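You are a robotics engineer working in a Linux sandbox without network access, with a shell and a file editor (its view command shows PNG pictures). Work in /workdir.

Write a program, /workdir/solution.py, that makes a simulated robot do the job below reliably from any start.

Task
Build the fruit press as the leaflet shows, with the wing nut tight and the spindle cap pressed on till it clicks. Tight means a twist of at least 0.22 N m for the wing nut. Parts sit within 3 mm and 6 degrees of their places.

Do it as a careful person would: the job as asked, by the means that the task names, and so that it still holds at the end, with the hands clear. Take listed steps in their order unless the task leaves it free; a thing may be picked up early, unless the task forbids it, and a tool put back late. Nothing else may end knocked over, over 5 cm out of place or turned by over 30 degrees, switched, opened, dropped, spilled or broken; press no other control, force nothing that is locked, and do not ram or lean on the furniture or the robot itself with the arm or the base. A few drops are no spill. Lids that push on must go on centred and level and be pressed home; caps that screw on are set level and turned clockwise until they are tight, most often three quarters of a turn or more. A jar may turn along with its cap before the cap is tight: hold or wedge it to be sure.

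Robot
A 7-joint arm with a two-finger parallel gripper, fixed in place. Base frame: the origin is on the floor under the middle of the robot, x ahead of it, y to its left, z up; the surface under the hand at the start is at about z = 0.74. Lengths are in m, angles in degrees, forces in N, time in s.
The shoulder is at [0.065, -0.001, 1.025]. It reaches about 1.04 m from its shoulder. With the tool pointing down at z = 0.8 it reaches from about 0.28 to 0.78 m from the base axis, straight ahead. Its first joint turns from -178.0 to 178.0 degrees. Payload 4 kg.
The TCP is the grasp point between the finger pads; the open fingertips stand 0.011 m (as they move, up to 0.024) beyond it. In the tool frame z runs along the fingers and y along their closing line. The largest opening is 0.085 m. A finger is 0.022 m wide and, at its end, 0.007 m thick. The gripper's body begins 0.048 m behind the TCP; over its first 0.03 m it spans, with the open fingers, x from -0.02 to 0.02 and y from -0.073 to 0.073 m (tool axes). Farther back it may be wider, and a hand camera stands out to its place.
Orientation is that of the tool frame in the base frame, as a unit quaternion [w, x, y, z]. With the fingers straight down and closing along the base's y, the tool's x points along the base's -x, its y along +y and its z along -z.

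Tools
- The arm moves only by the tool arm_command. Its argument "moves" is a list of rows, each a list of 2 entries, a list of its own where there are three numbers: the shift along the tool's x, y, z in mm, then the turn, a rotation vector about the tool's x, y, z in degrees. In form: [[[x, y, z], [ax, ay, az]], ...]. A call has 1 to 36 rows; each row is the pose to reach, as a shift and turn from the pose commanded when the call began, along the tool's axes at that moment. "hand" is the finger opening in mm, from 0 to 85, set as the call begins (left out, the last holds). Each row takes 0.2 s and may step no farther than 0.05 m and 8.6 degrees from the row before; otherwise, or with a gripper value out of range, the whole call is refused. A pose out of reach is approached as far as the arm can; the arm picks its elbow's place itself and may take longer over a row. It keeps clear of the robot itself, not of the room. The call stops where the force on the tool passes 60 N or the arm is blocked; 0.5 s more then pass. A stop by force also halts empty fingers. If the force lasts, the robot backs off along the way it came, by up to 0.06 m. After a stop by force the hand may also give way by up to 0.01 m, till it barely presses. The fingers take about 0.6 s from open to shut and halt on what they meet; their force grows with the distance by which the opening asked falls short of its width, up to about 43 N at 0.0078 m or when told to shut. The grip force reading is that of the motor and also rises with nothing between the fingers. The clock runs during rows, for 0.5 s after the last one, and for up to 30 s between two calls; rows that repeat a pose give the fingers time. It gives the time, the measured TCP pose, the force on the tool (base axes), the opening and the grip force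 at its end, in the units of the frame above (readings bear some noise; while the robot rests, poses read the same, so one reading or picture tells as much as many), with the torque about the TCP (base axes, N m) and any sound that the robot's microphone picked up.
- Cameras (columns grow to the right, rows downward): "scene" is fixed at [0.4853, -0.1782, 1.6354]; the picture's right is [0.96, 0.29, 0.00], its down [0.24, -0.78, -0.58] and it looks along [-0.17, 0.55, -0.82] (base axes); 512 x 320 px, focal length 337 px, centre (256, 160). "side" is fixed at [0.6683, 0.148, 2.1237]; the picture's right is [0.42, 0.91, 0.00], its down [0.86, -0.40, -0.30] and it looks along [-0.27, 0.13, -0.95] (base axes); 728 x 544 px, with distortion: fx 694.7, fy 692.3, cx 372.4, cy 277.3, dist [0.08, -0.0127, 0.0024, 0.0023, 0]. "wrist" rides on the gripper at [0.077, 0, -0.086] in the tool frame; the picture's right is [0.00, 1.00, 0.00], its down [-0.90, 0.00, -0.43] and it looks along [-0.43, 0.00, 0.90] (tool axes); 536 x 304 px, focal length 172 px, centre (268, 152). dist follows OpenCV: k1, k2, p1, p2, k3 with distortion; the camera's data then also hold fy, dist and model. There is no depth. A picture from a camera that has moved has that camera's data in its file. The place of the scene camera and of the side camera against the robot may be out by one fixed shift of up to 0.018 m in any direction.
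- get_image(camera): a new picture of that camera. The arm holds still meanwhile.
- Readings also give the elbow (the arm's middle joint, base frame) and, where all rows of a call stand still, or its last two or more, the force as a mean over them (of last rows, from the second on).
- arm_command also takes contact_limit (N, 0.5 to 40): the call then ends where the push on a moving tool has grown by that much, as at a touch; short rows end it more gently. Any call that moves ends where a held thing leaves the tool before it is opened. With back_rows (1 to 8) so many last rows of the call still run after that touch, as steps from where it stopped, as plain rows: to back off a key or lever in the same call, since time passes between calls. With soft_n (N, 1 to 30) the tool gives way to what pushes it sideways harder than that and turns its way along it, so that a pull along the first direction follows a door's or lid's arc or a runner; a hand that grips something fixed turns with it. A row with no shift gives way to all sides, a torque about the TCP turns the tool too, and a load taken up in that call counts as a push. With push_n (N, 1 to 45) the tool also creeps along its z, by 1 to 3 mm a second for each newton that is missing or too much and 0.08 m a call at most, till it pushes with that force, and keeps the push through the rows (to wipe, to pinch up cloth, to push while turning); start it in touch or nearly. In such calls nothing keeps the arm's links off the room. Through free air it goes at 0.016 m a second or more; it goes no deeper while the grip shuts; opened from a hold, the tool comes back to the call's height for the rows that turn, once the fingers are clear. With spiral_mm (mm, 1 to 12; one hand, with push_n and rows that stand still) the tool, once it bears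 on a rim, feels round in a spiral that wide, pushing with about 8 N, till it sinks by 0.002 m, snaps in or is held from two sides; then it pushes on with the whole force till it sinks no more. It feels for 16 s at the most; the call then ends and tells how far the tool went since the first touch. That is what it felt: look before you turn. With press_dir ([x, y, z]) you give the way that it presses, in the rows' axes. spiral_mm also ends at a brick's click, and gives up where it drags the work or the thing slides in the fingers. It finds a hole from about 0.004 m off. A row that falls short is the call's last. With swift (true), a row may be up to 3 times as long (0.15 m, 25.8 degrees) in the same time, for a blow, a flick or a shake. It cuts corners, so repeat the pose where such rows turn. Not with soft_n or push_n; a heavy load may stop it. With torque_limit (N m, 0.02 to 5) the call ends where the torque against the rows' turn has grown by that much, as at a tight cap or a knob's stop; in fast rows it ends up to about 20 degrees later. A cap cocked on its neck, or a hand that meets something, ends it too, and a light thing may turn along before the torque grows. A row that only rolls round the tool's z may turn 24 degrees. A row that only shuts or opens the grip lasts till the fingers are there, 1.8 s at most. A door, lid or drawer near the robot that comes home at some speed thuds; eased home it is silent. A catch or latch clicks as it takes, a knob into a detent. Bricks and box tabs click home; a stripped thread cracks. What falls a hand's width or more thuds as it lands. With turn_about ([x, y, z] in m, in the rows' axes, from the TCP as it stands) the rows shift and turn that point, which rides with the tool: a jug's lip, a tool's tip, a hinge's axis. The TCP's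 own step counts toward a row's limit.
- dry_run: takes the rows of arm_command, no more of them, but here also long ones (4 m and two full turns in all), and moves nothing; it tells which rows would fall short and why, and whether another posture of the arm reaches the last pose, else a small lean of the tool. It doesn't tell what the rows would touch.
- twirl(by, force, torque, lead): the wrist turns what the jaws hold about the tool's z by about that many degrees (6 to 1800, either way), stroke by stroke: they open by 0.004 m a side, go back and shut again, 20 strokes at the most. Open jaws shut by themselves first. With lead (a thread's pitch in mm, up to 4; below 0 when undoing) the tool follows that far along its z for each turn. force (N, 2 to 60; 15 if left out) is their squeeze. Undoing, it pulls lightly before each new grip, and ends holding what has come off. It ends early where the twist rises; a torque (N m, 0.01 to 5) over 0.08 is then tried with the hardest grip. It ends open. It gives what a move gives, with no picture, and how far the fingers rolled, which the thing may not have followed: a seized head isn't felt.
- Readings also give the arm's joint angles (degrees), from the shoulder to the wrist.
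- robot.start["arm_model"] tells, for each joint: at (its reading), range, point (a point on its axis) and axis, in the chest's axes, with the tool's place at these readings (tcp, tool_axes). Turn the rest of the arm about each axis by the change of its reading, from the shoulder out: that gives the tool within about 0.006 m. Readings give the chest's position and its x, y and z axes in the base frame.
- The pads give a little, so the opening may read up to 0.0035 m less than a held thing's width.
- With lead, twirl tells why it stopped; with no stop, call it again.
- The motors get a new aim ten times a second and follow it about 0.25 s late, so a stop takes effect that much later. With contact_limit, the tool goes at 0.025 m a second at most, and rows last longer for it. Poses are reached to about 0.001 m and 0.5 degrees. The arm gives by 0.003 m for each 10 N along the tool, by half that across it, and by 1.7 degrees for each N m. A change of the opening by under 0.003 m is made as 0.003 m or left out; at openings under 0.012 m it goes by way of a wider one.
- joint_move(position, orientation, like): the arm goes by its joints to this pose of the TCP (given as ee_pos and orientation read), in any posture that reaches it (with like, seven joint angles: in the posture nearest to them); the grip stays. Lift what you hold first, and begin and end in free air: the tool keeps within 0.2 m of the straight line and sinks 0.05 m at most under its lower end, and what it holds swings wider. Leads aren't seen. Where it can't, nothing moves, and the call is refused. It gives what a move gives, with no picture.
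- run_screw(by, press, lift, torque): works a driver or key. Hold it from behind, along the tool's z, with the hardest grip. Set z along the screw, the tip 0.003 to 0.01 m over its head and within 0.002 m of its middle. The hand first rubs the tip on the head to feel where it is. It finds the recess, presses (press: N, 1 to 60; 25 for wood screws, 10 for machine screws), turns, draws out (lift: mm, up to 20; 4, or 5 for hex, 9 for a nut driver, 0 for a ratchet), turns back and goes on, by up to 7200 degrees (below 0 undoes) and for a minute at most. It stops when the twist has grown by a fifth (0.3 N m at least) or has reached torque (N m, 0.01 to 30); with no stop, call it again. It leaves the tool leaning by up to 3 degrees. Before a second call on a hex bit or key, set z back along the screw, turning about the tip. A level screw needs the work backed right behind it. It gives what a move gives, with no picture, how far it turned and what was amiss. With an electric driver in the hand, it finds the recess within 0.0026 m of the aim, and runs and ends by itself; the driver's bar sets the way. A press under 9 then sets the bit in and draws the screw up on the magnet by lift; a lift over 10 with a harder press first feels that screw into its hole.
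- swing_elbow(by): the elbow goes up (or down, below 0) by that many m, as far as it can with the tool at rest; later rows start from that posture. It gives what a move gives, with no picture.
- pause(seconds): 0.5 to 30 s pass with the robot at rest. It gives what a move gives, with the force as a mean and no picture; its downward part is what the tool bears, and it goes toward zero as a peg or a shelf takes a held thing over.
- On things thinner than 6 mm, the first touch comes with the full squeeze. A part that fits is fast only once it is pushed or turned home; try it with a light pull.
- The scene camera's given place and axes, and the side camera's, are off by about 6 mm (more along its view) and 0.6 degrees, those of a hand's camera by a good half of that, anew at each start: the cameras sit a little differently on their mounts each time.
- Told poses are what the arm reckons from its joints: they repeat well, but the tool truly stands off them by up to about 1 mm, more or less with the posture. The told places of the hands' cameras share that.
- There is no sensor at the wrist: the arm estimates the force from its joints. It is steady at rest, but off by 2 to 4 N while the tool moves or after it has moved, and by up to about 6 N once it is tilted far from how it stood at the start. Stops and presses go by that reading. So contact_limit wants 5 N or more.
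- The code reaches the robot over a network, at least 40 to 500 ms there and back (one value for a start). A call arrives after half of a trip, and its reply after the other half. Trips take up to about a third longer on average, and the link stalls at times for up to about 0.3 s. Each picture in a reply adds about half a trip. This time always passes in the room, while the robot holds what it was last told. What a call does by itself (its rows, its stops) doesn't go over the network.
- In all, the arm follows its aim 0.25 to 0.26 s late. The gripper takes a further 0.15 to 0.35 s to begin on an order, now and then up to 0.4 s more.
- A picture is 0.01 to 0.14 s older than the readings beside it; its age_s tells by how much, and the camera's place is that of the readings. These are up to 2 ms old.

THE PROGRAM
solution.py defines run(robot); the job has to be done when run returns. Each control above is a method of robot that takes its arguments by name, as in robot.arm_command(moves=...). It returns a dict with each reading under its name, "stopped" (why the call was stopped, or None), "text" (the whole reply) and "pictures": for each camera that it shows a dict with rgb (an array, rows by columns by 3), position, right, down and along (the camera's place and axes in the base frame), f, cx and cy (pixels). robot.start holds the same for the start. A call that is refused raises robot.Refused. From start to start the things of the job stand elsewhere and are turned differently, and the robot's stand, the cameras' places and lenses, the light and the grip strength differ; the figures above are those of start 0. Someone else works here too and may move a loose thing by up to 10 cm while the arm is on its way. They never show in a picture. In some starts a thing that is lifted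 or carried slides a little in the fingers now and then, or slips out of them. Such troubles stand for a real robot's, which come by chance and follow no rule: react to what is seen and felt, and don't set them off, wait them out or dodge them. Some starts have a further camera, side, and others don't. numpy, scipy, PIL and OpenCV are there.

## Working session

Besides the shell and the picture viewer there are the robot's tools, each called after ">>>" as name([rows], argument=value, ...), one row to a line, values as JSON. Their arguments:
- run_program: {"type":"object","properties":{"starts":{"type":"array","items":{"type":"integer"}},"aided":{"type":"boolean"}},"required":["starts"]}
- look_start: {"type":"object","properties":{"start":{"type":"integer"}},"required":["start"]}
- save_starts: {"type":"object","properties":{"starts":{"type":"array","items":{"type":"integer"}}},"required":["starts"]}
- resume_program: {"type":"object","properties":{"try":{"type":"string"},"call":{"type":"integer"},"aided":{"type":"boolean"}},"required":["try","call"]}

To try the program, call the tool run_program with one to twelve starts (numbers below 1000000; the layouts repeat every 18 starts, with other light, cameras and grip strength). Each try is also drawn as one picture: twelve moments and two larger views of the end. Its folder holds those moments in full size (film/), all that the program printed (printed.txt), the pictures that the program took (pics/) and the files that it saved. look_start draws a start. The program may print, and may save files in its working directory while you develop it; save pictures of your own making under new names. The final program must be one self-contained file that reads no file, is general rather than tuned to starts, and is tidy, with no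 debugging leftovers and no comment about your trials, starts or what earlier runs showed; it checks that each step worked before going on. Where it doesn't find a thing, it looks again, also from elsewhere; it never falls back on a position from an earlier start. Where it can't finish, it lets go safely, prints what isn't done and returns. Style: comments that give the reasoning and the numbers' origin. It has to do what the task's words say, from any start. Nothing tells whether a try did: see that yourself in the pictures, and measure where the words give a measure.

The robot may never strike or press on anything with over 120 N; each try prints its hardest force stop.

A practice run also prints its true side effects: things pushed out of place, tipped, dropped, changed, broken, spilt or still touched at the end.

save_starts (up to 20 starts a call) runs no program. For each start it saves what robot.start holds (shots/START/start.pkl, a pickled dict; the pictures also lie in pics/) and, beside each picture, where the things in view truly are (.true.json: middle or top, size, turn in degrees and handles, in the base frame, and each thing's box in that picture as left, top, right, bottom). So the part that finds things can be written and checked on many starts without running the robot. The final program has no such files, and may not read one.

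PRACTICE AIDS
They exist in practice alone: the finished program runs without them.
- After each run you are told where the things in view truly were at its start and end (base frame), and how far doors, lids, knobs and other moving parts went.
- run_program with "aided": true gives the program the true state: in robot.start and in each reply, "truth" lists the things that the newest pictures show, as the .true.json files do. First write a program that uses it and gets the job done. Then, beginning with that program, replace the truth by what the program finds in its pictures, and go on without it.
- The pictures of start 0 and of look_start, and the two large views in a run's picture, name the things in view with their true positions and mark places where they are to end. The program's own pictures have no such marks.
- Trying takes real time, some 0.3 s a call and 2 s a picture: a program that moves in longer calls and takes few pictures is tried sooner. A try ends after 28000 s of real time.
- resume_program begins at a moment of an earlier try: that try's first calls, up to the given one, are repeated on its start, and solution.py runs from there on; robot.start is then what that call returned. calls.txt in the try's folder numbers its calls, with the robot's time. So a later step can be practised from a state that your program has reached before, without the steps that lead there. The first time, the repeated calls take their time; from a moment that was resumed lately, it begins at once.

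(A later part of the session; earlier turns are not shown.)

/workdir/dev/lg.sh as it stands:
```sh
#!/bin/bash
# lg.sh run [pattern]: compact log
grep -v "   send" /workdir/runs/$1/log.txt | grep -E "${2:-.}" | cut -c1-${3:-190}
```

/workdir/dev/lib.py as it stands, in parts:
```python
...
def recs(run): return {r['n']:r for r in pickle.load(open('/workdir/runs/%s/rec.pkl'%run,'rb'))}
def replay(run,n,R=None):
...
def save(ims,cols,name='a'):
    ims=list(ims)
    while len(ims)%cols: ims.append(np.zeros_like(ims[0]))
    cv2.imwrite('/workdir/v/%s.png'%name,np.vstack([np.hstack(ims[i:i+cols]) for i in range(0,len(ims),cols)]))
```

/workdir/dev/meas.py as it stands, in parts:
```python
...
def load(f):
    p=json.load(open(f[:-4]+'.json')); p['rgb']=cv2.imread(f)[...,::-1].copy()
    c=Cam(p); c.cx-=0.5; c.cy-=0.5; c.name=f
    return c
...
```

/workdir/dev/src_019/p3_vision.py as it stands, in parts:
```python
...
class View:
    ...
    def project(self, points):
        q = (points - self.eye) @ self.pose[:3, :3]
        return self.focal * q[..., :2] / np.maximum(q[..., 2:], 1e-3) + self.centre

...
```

>>> run_program(starts=[1,3,4,6,8,9,10,12], aided=true)

```text
start 1: the program ran to its end; ended at 829 s after 400 calls; force stops 0; side effects: none; picture: runs/021_start1/film.png
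truly, at the start (base frame, m): press stand middle [0.37, 0.515, 0.847], turned -147.0 degrees; drain disc middle [0.387, 0.211, 0.752], turned 68.0 degrees; pressing plate middle [0.64, 0.152, 0.782], turned -100.0 degrees; basket hoop middle [0.051, 0.776, 0.748], turned 52.0 degrees; pressing block middle [0.562, 0.46, 0.75], turned 67.0 degrees; thrust collar middle [0.014, 0.631, 0.745], turned 130.0 degrees; oak stave middle [0.238, 0.71, 0.793], turned -44.0 degrees; oak stave middle [0.617, 0.389, 0.793], turned -45.0 degrees; oak stave middle [0.146, 0.615, 0.793], turned -44.0 degrees; oak stave middle [0.524, 0.296, 0.793], turned -45.0 degrees; oak stave middle [0.648, 0.421, 0.793], turned -45.0 degrees; oak stave middle [0.177, 0.647, 0.793], turned -44.0 degrees; oak stave middle [0.555, 0.327, 0.793], turned -45.0 degrees; oak stave middle [0.085, 0.552, 0.793], turned -44.0 degrees; oak stave middle [0.207, 0.678, 0.793], turned -44.0 degrees; oak stave middle [0.586, 0.358, 0.793], turned -45.0 degrees
truly, at the end (base frame, m): press stand middle [0.37, 0.515, 0.847], turned -147.0 degrees; drain disc middle [0.377, 0.503, 0.794], turned 102.0 degrees; pressing plate middle [0.377, 0.504, 0.855], turned -94.0 degrees; basket hoop middle [0.376, 0.504, 0.873], turned 11.0 degrees; pressing block middle [0.377, 0.504, 0.907], turned 42.0 degrees; thrust collar middle [0.176, 0.58, 0.745], turned 123.0 degrees; oak stave middle [0.328, 0.472, 0.829], turned -57.0 degrees; oak stave middle [0.404, 0.556, 0.829], turned -27.0 degrees; oak stave middle [0.435, 0.507, 0.829], turned -87.0 degrees; oak stave middle [0.363, 0.536, 0.799], turned -115.0 degrees; oak stave middle [0.351, 0.452, 0.829], turned -26.0 degrees; oak stave middle [0.409, 0.455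, 0.829], turned -147.0 degrees; oak stave middle [0.324, 0.529, 0.83], turned 64.0 degrees; oak stave middle [0.081, 0.547, 0.793], turned -44.0 degrees; oak stave middle [0.425, 0.536, 0.829], turned -57.0 degrees; oak stave middle [0.377, 0.556, 0.805], turned 38.0 degrees
The fruit press is built.

start 3: the program ran to its end; ended at 689 s after 359 calls; force stops 0; side effects: fp grid was dropped, not set down; fp plate was dropped, not set down; fp hoop was dropped, not set down; fp nut was dropped, not set down; picture: runs/021_start3/film.png
truly, at the start (base frame, m): press stand middle [0.423, 0.511, 0.847], turned 21.0 degrees; drain disc middle [0.225, 0.388, 0.752], turned -50.0 degrees; pressing plate middle [0.731, 0.106, 0.782], turned 146.0 degrees; basket hoop middle [0.076, 0.741, 0.748], turned 87.0 degrees; pressing block middle [0.508, 0.357, 0.75], turned 43.0 degrees; thrust collar middle [0.382, 0.254, 0.745], turned -76.0 degrees; oak stave middle [0.256, 0.629, 0.793], turned -42.0 degrees; oak stave middle [0.617, 0.247, 0.793], turned -45.0 degrees; oak stave middle [0.168, 0.531, 0.793], turned -42.0 degrees; oak stave middle [0.524, 0.153, 0.793], turned -45.0 degrees; oak stave middle [0.648, 0.278, 0.793], turned -45.0 degrees; oak stave middle [0.197, 0.564, 0.793], turned -42.0 degrees; oak stave middle [0.555, 0.184, 0.793], turned -45.0 degrees; oak stave middle [0.108, 0.466, 0.793], turned -42.0 degrees; oak stave middle [0.227, 0.596, 0.793], turned -42.0 degrees; oak stave middle [0.586, 0.215, 0.793], turned -45.0 degrees
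truly, at the end (base frame, m): press stand middle [0.423, 0.511, 0.847], turned 21.0 degrees; drain disc middle [0.302, 0.44, 0.752], turned -53.0 degrees; pressing plate middle [0.563, 0.28, 0.799], turned 144.0 degrees; basket hoop middle [0.438, 0.508, 0.853], turned 45.0 degrees; pressing block middle [0.419, 0.524, 0.917], turned 28.0 degrees; thrust collar middle [0.35, 0.251, 0.745], turned -37.0 degrees; oak stave middle [0.385, 0.481, 0.83], turned -39.0 degrees; oak stave middle [0.428, 0.58, 0.829], turned -9.0 degrees; oak stave middle [0.471, 0.542, 0.83], turned -69.0 degrees; oak stave middle [0.427, 0.287, 0.745], turned 83.0 degrees; oak stave middle [0.634, 0.271, 0.775], turned 32.0 degrees; oak stave middle [0.463, 0.487, 0.83], turned -129.0 degrees; oak stave middle [0.399, 0.578, 0.829], turned 20.0 degrees; oak stave middle [0.364, 0.503, 0.829], turned -70.0 degrees; oak stave middle [0.452, 0.566, 0.83], turned -40.0 degrees; oak stave middle [0.362, 0.533, 0.829], turned 81.0 degrees
The fruit press is built.

start 4: the program ran to its end; ended at 845 s after 421 calls; force stops 0; side effects: none; picture: runs/021_start4/film.png
truly, at the start (base frame, m): press stand middle [0.476, 0.464, 0.847], turned 131.0 degrees; drain disc middle [0.394, 0.648, 0.752], turned -62.0 degrees; pressing plate middle [0.721, 0.285, 0.782], turned -121.0 degrees; basket hoop middle [0.135, 0.785, 0.748], turned -34.0 degrees; pressing block middle [0.58, 0.14, 0.75], turned -24.0 degrees; thrust collar middle [0.319, 0.559, 0.745], turned 9.0 degrees; oak stave middle [0.23, 0.658, 0.793], turned -46.0 degrees; oak stave middle [0.571, 0.314, 0.793], turned -43.0 degrees; oak stave middle [0.135, 0.566, 0.793], turned -46.0 degrees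; oak stave middle [0.482, 0.217, 0.793], turned -43.0 degrees; oak stave middle [0.601, 0.346, 0.793], turned -43.0 degrees; oak stave middle [0.167, 0.597, 0.793], turned -46.0 degrees; oak stave middle [0.512, 0.249, 0.793], turned -43.0 degrees; oak stave middle [0.072, 0.504, 0.793], turned -46.0 degrees; oak stave middle [0.198, 0.627, 0.793], turned -46.0 degrees; oak stave middle [0.541, 0.282, 0.793], turned -43.0 degrees
truly, at the end (base frame, m): press stand middle [0.476, 0.464, 0.847], turned 131.0 degrees; drain disc middle [0.392, 0.652, 0.752], turned -66.0 degrees; pressing plate middle [0.582, 0.38, 0.822], turned -66.0 degrees; basket hoop middle [0.336, 0.566, 0.75], turned -26.0 degrees; pressing block middle [0.579, 0.14, 0.75], turned -26.0 degrees; thrust collar middle [0.32, 0.556, 0.745], turned 20.0 degrees; oak stave middle [0.423, 0.417, 0.829], turned -48.0 degrees; oak stave middle [0.411, 0.474, 0.829], turned 71.0 degrees; oak stave middle [0.409, 0.444, 0.829], turned -77.0 degrees; oak stave middle [0.486, 0.221, 0.793], turned -43.0 degrees; oak stave middle [0.606, 0.339, 0.795], turned -43.0 degrees; oak stave middle [0.163, 0.592, 0.793], turned -46.0 degrees; oak stave middle [0.508, 0.245, 0.793], turned -43.0 degrees; oak stave middle [0.521, 0.437, 0.829], turned -109.0 degrees; oak stave middle [0.523, 0.467, 0.829], turned -79.0 degrees; oak stave middle [0.545, 0.283, 0.794], turned -43.0 degrees
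The fruit press is built.

start 6: the program ran to its end; ended at 772 s after 396 calls; force stops 0; side effects: none; picture: runs/021_start6/film.png
truly, at the start (base frame, m): press stand middle [0.329, 0.562, 0.847], turned -122.0 degrees; drain disc middle [0.147, 0.473, 0.752], turned -73.0 degrees; pressing plate middle [0.717, 0.301, 0.782], turned 105.0 degrees; basket hoop middle [0.052, 0.759, 0.748], turned 79.0 degrees; pressing block middle [0.489, 0.422, 0.75], turned -123.0 degrees; thrust collar middle [0.36, 0.21, 0.745], turned -136.0 degrees; oak stave middle [0.216, 0.702, 0.793], turned -43.0 degrees; oak stave middle [0.582, 0.344, 0.793], turned -57.0 degrees; oak stave middle [0.126, 0.605, 0.793], turned -43.0 degrees; oak stave middle [0.471, 0.272, 0.793], turned -57.0 degrees; oak stave middle [0.619, 0.368, 0.793], turned -57.0 degrees; oak stave middle [0.156, 0.637, 0.793], turned -43.0 degrees; oak stave middle [0.508, 0.296, 0.793], turned -57.0 degrees; oak stave middle [0.066, 0.54, 0.793], turned -43.0 degrees; oak stave middle [0.186, 0.669, 0.793], turned -43.0 degrees; oak stave middle [0.545, 0.32, 0.793], turned -57.0 degrees
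truly, at the end (base frame, m): press stand middle [0.329, 0.562, 0.847], turned -122.0 degrees; drain disc middle [0.339, 0.555, 0.794], turned -60.0 degrees; pressing plate middle [0.339, 0.554, 0.916], turned 83.0 degrees; basket hoop middle [0.34, 0.557, 0.872], turned 47.0 degrees; pressing block middle [0.368, 0.531, 0.907], turned 85.0 degrees; thrust collar middle [0.363, 0.42, 0.745], turned 5.0 degrees; oak stave middle [0.252, 0.639, 0.781], turned -15.0 degrees; oak stave middle [0.343, 0.589, 0.832], turned -2.0 degrees; oak stave middle [0.398, 0.552, 0.829], turned -93.0 degrees; oak stave middle [0.371, 0.604, 0.829], turned -32.0 degrees; oak stave middle [0.452, 0.405, 0.745], turned 11.0 degrees; oak stave middle [0.367, 0.503, 0.829], turned -152.0 degrees; oak stave middle [0.313, 0.606, 0.829], turned 28.0 degrees; oak stave middle [0.067, 0.541, 0.793], turned -43.0 degrees; oak stave middle [0.122, 0.618, 0.767], turned 164.0 degrees; oak stave middle [0.345, 0.443, 0.751], turned 112.0 degrees
The fruit press is built.

start 8: the program ran to its end; ended at 95 s after 39 calls; force stops 0; side effects: none; picture: runs/021_start8/film.png
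truly, at the start (base frame, m): press stand middle [0.378, 0.497, 0.847], turned -50.0 degrees; drain disc middle [0.155, 0.439, 0.752], turned -39.0 degrees; pressing plate middle [0.511, 0.043, 0.782], turned 143.0 degrees; basket hoop middle [-0.014, 0.733, 0.748], turned -12.0 degrees; pressing block middle [0.309, 0.31, 0.75], turned -12.0 degrees; thrust collar middle [0.201, 0.537, 0.745], turned 38.0 degrees; oak stave middle [0.207, 0.697, 0.793], turned -38.0 degrees; oak stave middle [0.656, 0.303, 0.793], turned -56.0 degrees; oak stave middle [0.125, 0.593, 0.793], turned -38.0 degrees; oak stave middle [0.547, 0.228, 0.793], turned -56.0 degrees; oak stave middle [0.692, 0.327, 0.793], turned -56.0 degrees; oak stave middle [0.152, 0.628, 0.793], turned -38.0 degrees; oak stave middle [0.583, 0.253, 0.793], turned -56.0 degrees; oak stave middle [0.071, 0.524, 0.793], turned -38.0 degrees; oak stave middle [0.18, 0.662, 0.793], turned -38.0 degrees; oak stave middle [0.619, 0.278, 0.793], turned -56.0 degrees
truly, at the end (base frame, m): press stand middle [0.378, 0.497, 0.847], turned -50.0 degrees; drain disc middle [0.155, 0.439, 0.752], turned -39.0 degrees; pressing plate middle [0.511, 0.043, 0.782], turned 143.0 degrees; basket hoop middle [-0.014, 0.733, 0.748], turned -12.0 degrees; pressing block middle [0.309, 0.31, 0.75], turned -12.0 degrees; thrust collar middle [0.201, 0.537, 0.745], turned 38.0 degrees; oak stave middle [0.207, 0.697, 0.793], turned -38.0 degrees; oak stave middle [0.656, 0.303, 0.793], turned -56.0 degrees; oak stave middle [0.125, 0.593, 0.793], turned -38.0 degrees; oak stave middle [0.547, 0.228, 0.793], turned -56.0 degrees; oak stave middle [0.692, 0.327, 0.793], turned -56.0 degrees; oak stave middle [0.152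, 0.628, 0.793], turned -38.0 degrees; oak stave middle [0.583, 0.253, 0.793], turned -56.0 degrees; oak stave middle [0.071, 0.524, 0.793], turned -38.0 degrees; oak stave middle [0.18, 0.662, 0.793], turned -38.0 degrees; oak stave middle [0.619, 0.278, 0.793], turned -56.0 degrees
Not done: the block is nowhere to be seen

start 9: the program ran to its end; ended at 823 s after 456 calls; force stops 0; side effects: fp hoop was dropped, not set down; fp plate was dropped, not set down; fp collar was dropped, not set down; fp grid was dropped, not set down; picture: runs/021_start9/film.png
truly, at the start (base frame, m): press stand middle [0.45, 0.441, 0.847], turned -38.0 degrees; drain disc middle [0.144, 0.413, 0.752], turned -47.0 degrees; pressing plate middle [0.617, 0.074, 0.782], turned 69.0 degrees; basket hoop middle [0.038, 0.655, 0.748], turned 37.0 degrees; pressing block middle [0.483, 0.265, 0.75], turned 44.0 degrees; thrust collar middle [0.327, 0.605, 0.745], turned -33.0 degrees; oak stave middle [0.292, 0.708, 0.793], turned -38.0 degrees; oak stave middle [0.592, 0.259, 0.793], turned -48.0 degrees; oak stave middle [0.211, 0.603, 0.793], turned -38.0 degrees; oak stave middle [0.494, 0.171, 0.793], turned -48.0 degrees; oak stave middle [0.625, 0.289, 0.793], turned -48.0 degrees; oak stave middle [0.238, 0.638, 0.793], turned -38.0 degrees; oak stave middle [0.527, 0.2, 0.793], turned -48.0 degrees; oak stave middle [0.157, 0.533, 0.793], turned -38.0 degrees; oak stave middle [0.265, 0.673, 0.793], turned -38.0 degrees; oak stave middle [0.559, 0.23, 0.793], turned -48.0 degrees
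truly, at the end (base frame, m): press stand middle [0.45, 0.441, 0.847], turned -38.0 degrees; drain disc middle [0.41, 0.424, 0.809], turned -104.0 degrees; pressing plate middle [0.555, 0.215, 0.804], turned 85.0 degrees; basket hoop middle [0.105, 0.616, 0.748], turned 50.0 degrees; pressing block middle [0.483, 0.263, 0.75], turned 45.0 degrees; thrust collar middle [0.347, 0.6, 0.745], turned -18.0 degrees; oak stave middle [0.463, 0.422, 0.814], turned -95.0 degrees; oak stave middle [0.494, 0.498, 0.829], turned -37.0 degrees; oak stave middle [0.512, 0.474, 0.829], turned -68.0 degrees; oak stave middle [0.452, 0.519, 0.808], turned 85.0 degrees; oak stave middle [0.494, 0.294, 0.766], turned -13.0 degrees; oak stave middle [0.515, 0.444, 0.829], turned -98.0 degrees; oak stave middle [0.466, 0.509, 0.829], turned -8.0 degrees; oak stave middle [0.48, 0.398, 0.829], turned -158.0 degrees; oak stave middle [0.431, 0.45, 0.844], turned -86.0 degrees; oak stave middle [0.443, 0.307, 0.751], turned 111.0 degrees
The fruit press is built.

start 10: the program ran to its end; ended at 603 s after 333 calls; force stops 0; side effects: none; picture: runs/021_start10/film.png
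truly, at the start (base frame, m): press stand middle [0.424, 0.436, 0.847], turned -50.0 degrees; drain disc middle [0.2, 0.372, 0.752], turned -39.0 degrees; pressing plate middle [0.654, 0.054, 0.782], turned -43.0 degrees; basket hoop middle [0.067, 0.655, 0.748], turned -88.0 degrees; pressing block middle [0.731, 0.301, 0.75], turned 9.0 degrees; thrust collar middle [0.374, 0.144, 0.745], turned 33.0 degrees; oak stave middle [0.33, 0.66, 0.793], turned -46.0 degrees; oak stave middle [0.538, 0.318, 0.793], turned -43.0 degrees; oak stave middle [0.235, 0.568, 0.793], turned -46.0 degrees; oak stave middle [0.448, 0.222, 0.793], turned -43.0 degrees; oak stave middle [0.569, 0.35, 0.793], turned -43.0 degrees; oak stave middle [0.266, 0.599, 0.793], turned -46.0 degrees; oak stave middle [0.478, 0.254, 0.793], turned -43.0 degrees; oak stave middle [0.171, 0.507, 0.793], turned -46.0 degrees; oak stave middle [0.298, 0.629, 0.793], turned -46.0 degrees; oak stave middle [0.508, 0.286, 0.793], turned -43.0 degrees
truly, at the end (base frame, m): press stand middle [0.424, 0.436, 0.847], turned -50.0 degrees; drain disc middle [0.433, 0.444, 0.794], turned -30.0 degrees; pressing plate middle [0.653, 0.055, 0.782], turned -54.0 degrees; basket hoop middle [0.436, 0.444, 0.873], turned -122.0 degrees; pressing block middle [0.434, 0.444, 0.816], turned -50.0 degrees; thrust collar middle [0.406, 0.322, 0.745], turned 33.0 degrees; oak stave middle [0.389, 0.407, 0.829], turned -50.0 degrees; oak stave middle [0.398, 0.487, 0.83], turned 40.0 degrees; oak stave middle [0.488, 0.424, 0.829], turned -110.0 degrees; oak stave middle [0.424, 0.501, 0.829], turned 10.0 degrees; oak stave middle [0.568, 0.35, 0.793], turned -43.0 degrees; oak stave middle [0.492, 0.454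, 0.83], turned -80.0 degrees; oak stave middle [0.453, 0.499, 0.829], turned -20.0 degrees; oak stave middle [0.377, 0.435, 0.83], turned -80.0 degrees; oak stave middle [0.444, 0.388, 0.829], turned -170.0 degrees; oak stave middle [0.27, 0.403, 0.745], turned -60.0 degrees
The fruit press is built.

start 12: the program ran to its end; ended at 780 s after 394 calls; force stops 0; side effects: none; picture: runs/021_start12/film.png
truly, at the start (base frame, m): press stand middle [0.326, 0.555, 0.847], turned 27.0 degrees; drain disc middle [0.146, 0.433, 0.752], turned -54.0 degrees; pressing plate middle [0.593, 0.205, 0.782], turned 137.0 degrees; basket hoop middle [0.056, 0.746, 0.748], turned -64.0 degrees; pressing block middle [0.58, 0.45, 0.75], turned -6.0 degrees; thrust collar middle [-0.002, 0.48, 0.745], turned -25.0 degrees; oak stave middle [0.201, 0.682, 0.793], turned -45.0 degrees; oak stave middle [0.49, 0.336, 0.793], turned -58.0 degrees; oak stave middle [0.108, 0.589, 0.793], turned -45.0 degrees; oak stave middle [0.378, 0.267, 0.793], turned -58.0 degrees; oak stave middle [0.528, 0.359, 0.793], turned -58.0 degrees; oak stave middle [0.139, 0.62, 0.793], turned -45.0 degrees; oak stave middle [0.415, 0.29, 0.793], turned -58.0 degrees; oak stave middle [0.046, 0.527, 0.793], turned -45.0 degrees; oak stave middle [0.17, 0.651, 0.793], turned -45.0 degrees; oak stave middle [0.453, 0.313, 0.793], turned -58.0 degrees
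truly, at the end (base frame, m): press stand middle [0.326, 0.555, 0.847], turned 27.0 degrees; drain disc middle [0.32, 0.567, 0.794], turned -73.0 degrees; pressing plate middle [0.32, 0.567, 0.859], turned -144.0 degrees; basket hoop middle [0.319, 0.566, 0.873], turned -81.0 degrees; pressing block middle [0.32, 0.566, 0.912], turned 7.0 degrees; thrust collar middle [0.29, 0.567, 0.837], turned -132.0 degrees; oak stave middle [0.281, 0.506, 0.802], turned 39.0 degrees; oak stave middle [0.295, 0.619, 0.829], turned 26.0 degrees; oak stave middle [0.465, 0.606, 0.745], turned -75.0 degrees; oak stave middle [0.352, 0.616, 0.829], turned -34.0 degrees; oak stave middle [0.317, 0.508, 0.829], turned -4.0 degrees; oak stave middle [0.279, 0.698, 0.745], turned 149.0 degrees; oak stave middle [0.272, 0.599, 0.829], turned 57.0 degrees; oak stave middle [0.261, 0.571, 0.83], turned -94.0 degrees; oak stave middle [0.372, 0.593, 0.829], turned -64.0 degrees; oak stave middle [0.387, 0.573, 0.808], turned 7.0 degrees
The fruit press is built.
```

```bash
cd /workdir; for k in 1 3 4 6 9 10 12; do echo == $k; dev/lg.sh 021_start$k "DROP|STUCK|FIND|Trace" 150; grep -c "left the tool" runs/021_start$k/log.txt; done
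```

```text
== 1
 88 198.9 DROP stave [0.41  0.456 0.805] ([0.409, 0.455, 0.829], 0, [0.782, 0.877])
112 243.6 DROP stave [0.115 0.583 0.967] None
169 353.1 DROP stave [0.388 0.54  0.971] ([0.361, 0.54, 0.8], 79, [0.785, 0.815])
206 399.4 STUCK the stave does not go home
232 440.4 FIND stave ... 
266 495.4 STUCK the stave is nowhere to be seen
317 666.3 STUCK the plate does not go home
326 686.2 STUCK the stand has moved
352 738.0 DROP collar [0.376 0.503 0.966] ([0.176, 0.58, 0.745], 0, [0.74, 0.75])
376 782.6 DROP nut [0.466 0.233 0.98 ] None
400 828.3 DROP cap [0.641 0.327 0.98 ] None
0
== 3
 42 103.2 DROP disc [0.328 0.459 0.98 ] ([0.302, 0.44, 0.752], 0, [0.74, 0.764])
109 231.4 DROP stave [0.617 0.318 0.987] ([0.64, 0.261, 0.767], 90, [0.762, 0.772])
180 351.8 DROP stave [0.482 0.271 0.896] ([0.427, 0.287, 0.745], 90, [0.74, 0.75])
234 459.3 DROP hoop [0.42  0.525 0.937] ([0.438, 0.508, 0.853], 48, [0.787, 0.918])
258 502.9 DROP plate [0.585 0.299 0.98 ] ([0.563, 0.28, 0.799], 24, [0.737, 0.861])
282 548.5 DROP block [0.419 0.524 0.964] ([0.419, 0.523, 0.917], 7, [0.903, 0.93])
305 586.1 DROP collar [0.383 0.254 0.912] ([0.35, 0.251, 0.745], 0, [0.74, 0.75])
307 591.6 FIND nut ... 
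311 598.0 FIND nut [0.6025 0.3734 0.74  ] 0
335 641.8 DROP nut [0.57  0.4   0.979] None
359 688.3 DROP cap [0.419 0.524 0.965] None
1
== 4
 43 115.4 DROP disc [0.42 0.57 0.98] ([0.392, 0.653, 0.752], 0, [0.74, 0.764])
 67 164.3 DROP stave [0.542 0.282 0.926] ([0.544, 0.284, 0.794], 4, [0.746, 0.841])
121 274.4 DROP stave [0.449 0.305 0.897] None
155 346.4 DROP stave [0.19  0.583 0.985] ([0.163, 0.592, 0.793], 9, [0.746, 0.841])
199 432.8 DROP stave [0.58  0.379 0.895] ([0.601, 0.346, 0.793], 0, [0.746, 0.841])
235 487.2 STUCK the stave could not be gripped
237 488.6 FIND stave ... 
271 546.7 STUCK the stave is nowhere to be seen
295 602.9 DROP hoop [0.34  0.581 0.978] ([0.336, 0.566, 0.75], 1, [0.74, 0.76])
297 609.5 FIND plate ... 
301 616.1 FIND plate [0.7744 0.2453 0.74  ] 0
325 663.4 DROP plate [0.51  0.425 0.979] ([0.582, 0.38, 0.822], 27, [0.754, 0.891])
349 706.4 DROP block [0.551 0.218 0.98 ] ([0.579, 0.14, 0.75], 0, [0.74, 0.76])
373 750.0 DROP collar [0.319 0.558 0.92 ] ([0.32, 0.556, 0.745], 0, [0.74, 0.75])
397 798.8 DROP nut [0.466 0.455 0.965] None
421 844.7 DROP cap [0.397 0.374 0.98 ] None
0
== 6
 63 142.5 DROP stave [0.388 0.472 0.896] ([0.419, 0.405, 0.745], 90, [0.74, 0.75])
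 97 206.4 DROP stave [0.149 0.563 0.972] None
131 267.3 DROP stave [0.258 0.64  0.896] ([0.122, 0.618, 0.767], 90, [0.762, 0.772])
155 313.0 DROP stave [0.372 0.603 0.807] ([0.371, 0.604, 0.829], 0, [0.782, 0.877])
179 358.4 DROP stave [0.343 0.613 0.815] ([0.34, 0.589, 0.833], 33, [0.79, 0.876])
213 426.5 DROP stave [0.386 0.479 0.986] ([0.346, 0.435, 0.751], 90, [0.74, 0.762])
237 462.2 DROP stave [0.094 0.541 0.821] ([0.066, 0.541, 0.793], 0, [0.746, 0.841])
261 499.3 DROP stave [0.261 0.59  0.896] ([0.252, 0.638, 0.781], 42, [0.739, 0.824])
313 623.2 STUCK the plate does not go home
322 643.6 STUCK the stand has moved
348 694.2 DROP collar [0.352 0.373 0.98 ] ([0.363, 0.42, 0.745], 180, [0.74, 0.75])
372 734.0 DROP nut [0.34  0.488 0.979] None
396 772.3 DROP cap [0.34  0.554 0.979] None
0
== 9
 42 107.3 DROP disc [0.421 0.446 0.98 ] ([0.4, 0.444, 0.809], 2, [0.795, 0.823])
 66 152.7 DROP stave [0.379 0.475 0.986] ([0.592, 0.259, 0.793], 0, [0.746, 0.841])
 88 198.0 FIND rack ... 
 92 203.7 FIND rack [0.5426 0.2145 0.74  ] 0
136 290.5 DROP stave [0.461 0.443 0.986] ([0.443, 0.307, 0.751], 90, [0.74, 0.762])
160 336.2 DROP stave [0.413 0.487 0.804] ([0.452, 0.52, 0.808], 89, [0.796, 0.821])
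199 380.1 STUCK the stave does not go home
240 428.4 STUCK the stave does not go home
266 476.3 DROP stave [0.447 0.391 0.821] ([0.463, 0.422, 0.814], 107, [0.794, 0.833])
290 517.9 DROP stave [0.456 0.267 0.82 ] ([0.494, 0.294, 0.766], 90, [0.76, 0.772])
324 583.6 DROP hoop [0.165 0.599 0.978] ([0.105, 0.616, 0.748], 0, [0.74, 0.757])
348 627.6 DROP plate [0.54  0.254 0.98 ] ([0.555, 0.215, 0.804], 0, [0.762, 0.847])
350 633.7 FIND block ... 
354 639.8 FIND block [0.4829 0.2627 0.74  ] 0
356 645.2 FIND block ... 
360 651.3 FIND block [0.4829 0.2628 0.74  ] 0
362 656.7 FIND block ... 
366 662.6 FIND block [0.4831 0.2626 0.74  ] 0
368 668.0 FIND block ... 
372 674.1 FIND block [0.483  0.2626 0.74  ] 0
374 679.6 FIND block ... 
378 685.6 FIND block [0.4829 0.2627 0.74  ] 0
380 691.0 FIND block ... 
384 697.0 FIND block [0.4831 0.2627 0.74  ] 0
384 697.0 STUCK the block could not be gripped
408 741.2 DROP collar [0.459 0.451 0.966] ([0.347, 0.6, 0.745], 0, [0.74, 0.75])
432 782.5 DROP nut [0.46  0.451 0.965] None
456 822.2 DROP cap [0.289 0.372 0.981] None
0
== 10
 92 185.0 DROP stave [0.491 0.454 0.806] ([0.491, 0.454, 0.829], 0, [0.782, 0.877])
116 225.2 DROP stave [0.546 0.382 0.895] ([0.568, 0.35, 0.793], 0, [0.746, 0.841])
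170 322.9 DROP stave [0.379 0.465 0.971] ([0.27, 0.403, 0.745], 90, [0.74, 0.75])
248 458.0 DROP plate [0.653 0.054 0.774] ([0.653, 0.055, 0.782], 0, [0.74, 0.825])
285 524.4 DROP collar [0.435 0.443 0.98 ] ([0.406, 0.322, 0.745], 0, [0.74, 0.75])
309 562.5 STUCK the nut could not be gripped
333 602.9 DROP cap [0.434 0.444 0.965] None
1
== 12
 73 165.0 DROP stave [0.332 0.643 0.973] ([0.386, 0.571, 0.808], 87, [0.795, 0.821])
127 264.6 DROP stave [0.268 0.542 0.805] ([0.294, 0.511, 0.808], 89, [0.796, 0.82])
166 303.2 STUCK the stave does not go home
192 350.6 DROP stave [0.319 0.51  0.805] ([0.281, 0.505, 0.802], 89, [0.796, 0.809])
232 420.2 DROP stave [0.37  0.535 0.986] ([0.317, 0.509, 0.829], 0, [0.782, 0.877])
256 464.2 DROP stave [0.26  0.594 0.987] ([0.279, 0.698, 0.745], 90, [0.74, 0.75])
308 628.1 STUCK the plate does not go home
320 651.7 STUCK the stand has moved
346 700.2 DROP collar [0.281 0.555 0.98 ] ([0.29, 0.567, 0.837], 179, [0.832, 0.843])
370 739.3 DROP nut [0.321 0.567 0.966] None
394 779.6 DROP cap [0.32  0.567 0.966] None
0
```

```bash
cd /workdir/dev; cat > t15.py <<'EOF'
from lib import *
# sheet of drops: one close view each
ims=[]
for k in (1,3,4,6,9,10,12):
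    run='021_start%d'%k; R=recs(run)
    for i,d in enumerate(pickle.load(open('/workdir/runs/%s/drops.pkl'%run,'rb'))):
        v,b=replay(run,d['close'][1],R)
        c=np.array(d['truth']['centre']) if d['truth'] else np.r_[d['hint'][:2,3],0.78]
        u,w=v.project(c).round().astype(int); im=np.pad(v.rgb[...,::-1],((100,100),(100,100),(0,0)))[w+100-70:w+100+70,u+100-70:u+100+70]
        im=cv2.resize(im,(210,210),interpolation=cv2.INTER_CUBIC); cv2.putText(im,'%d.%d %s'%(k,i,d['name']),(2,14),0,0.5,(255,255,0),1); ims.append(im)
print(len(ims)); save(ims[:40],8,'a'); save(ims[40:],8,'b')
EOF
python3 t15.py
```

```text
62
```

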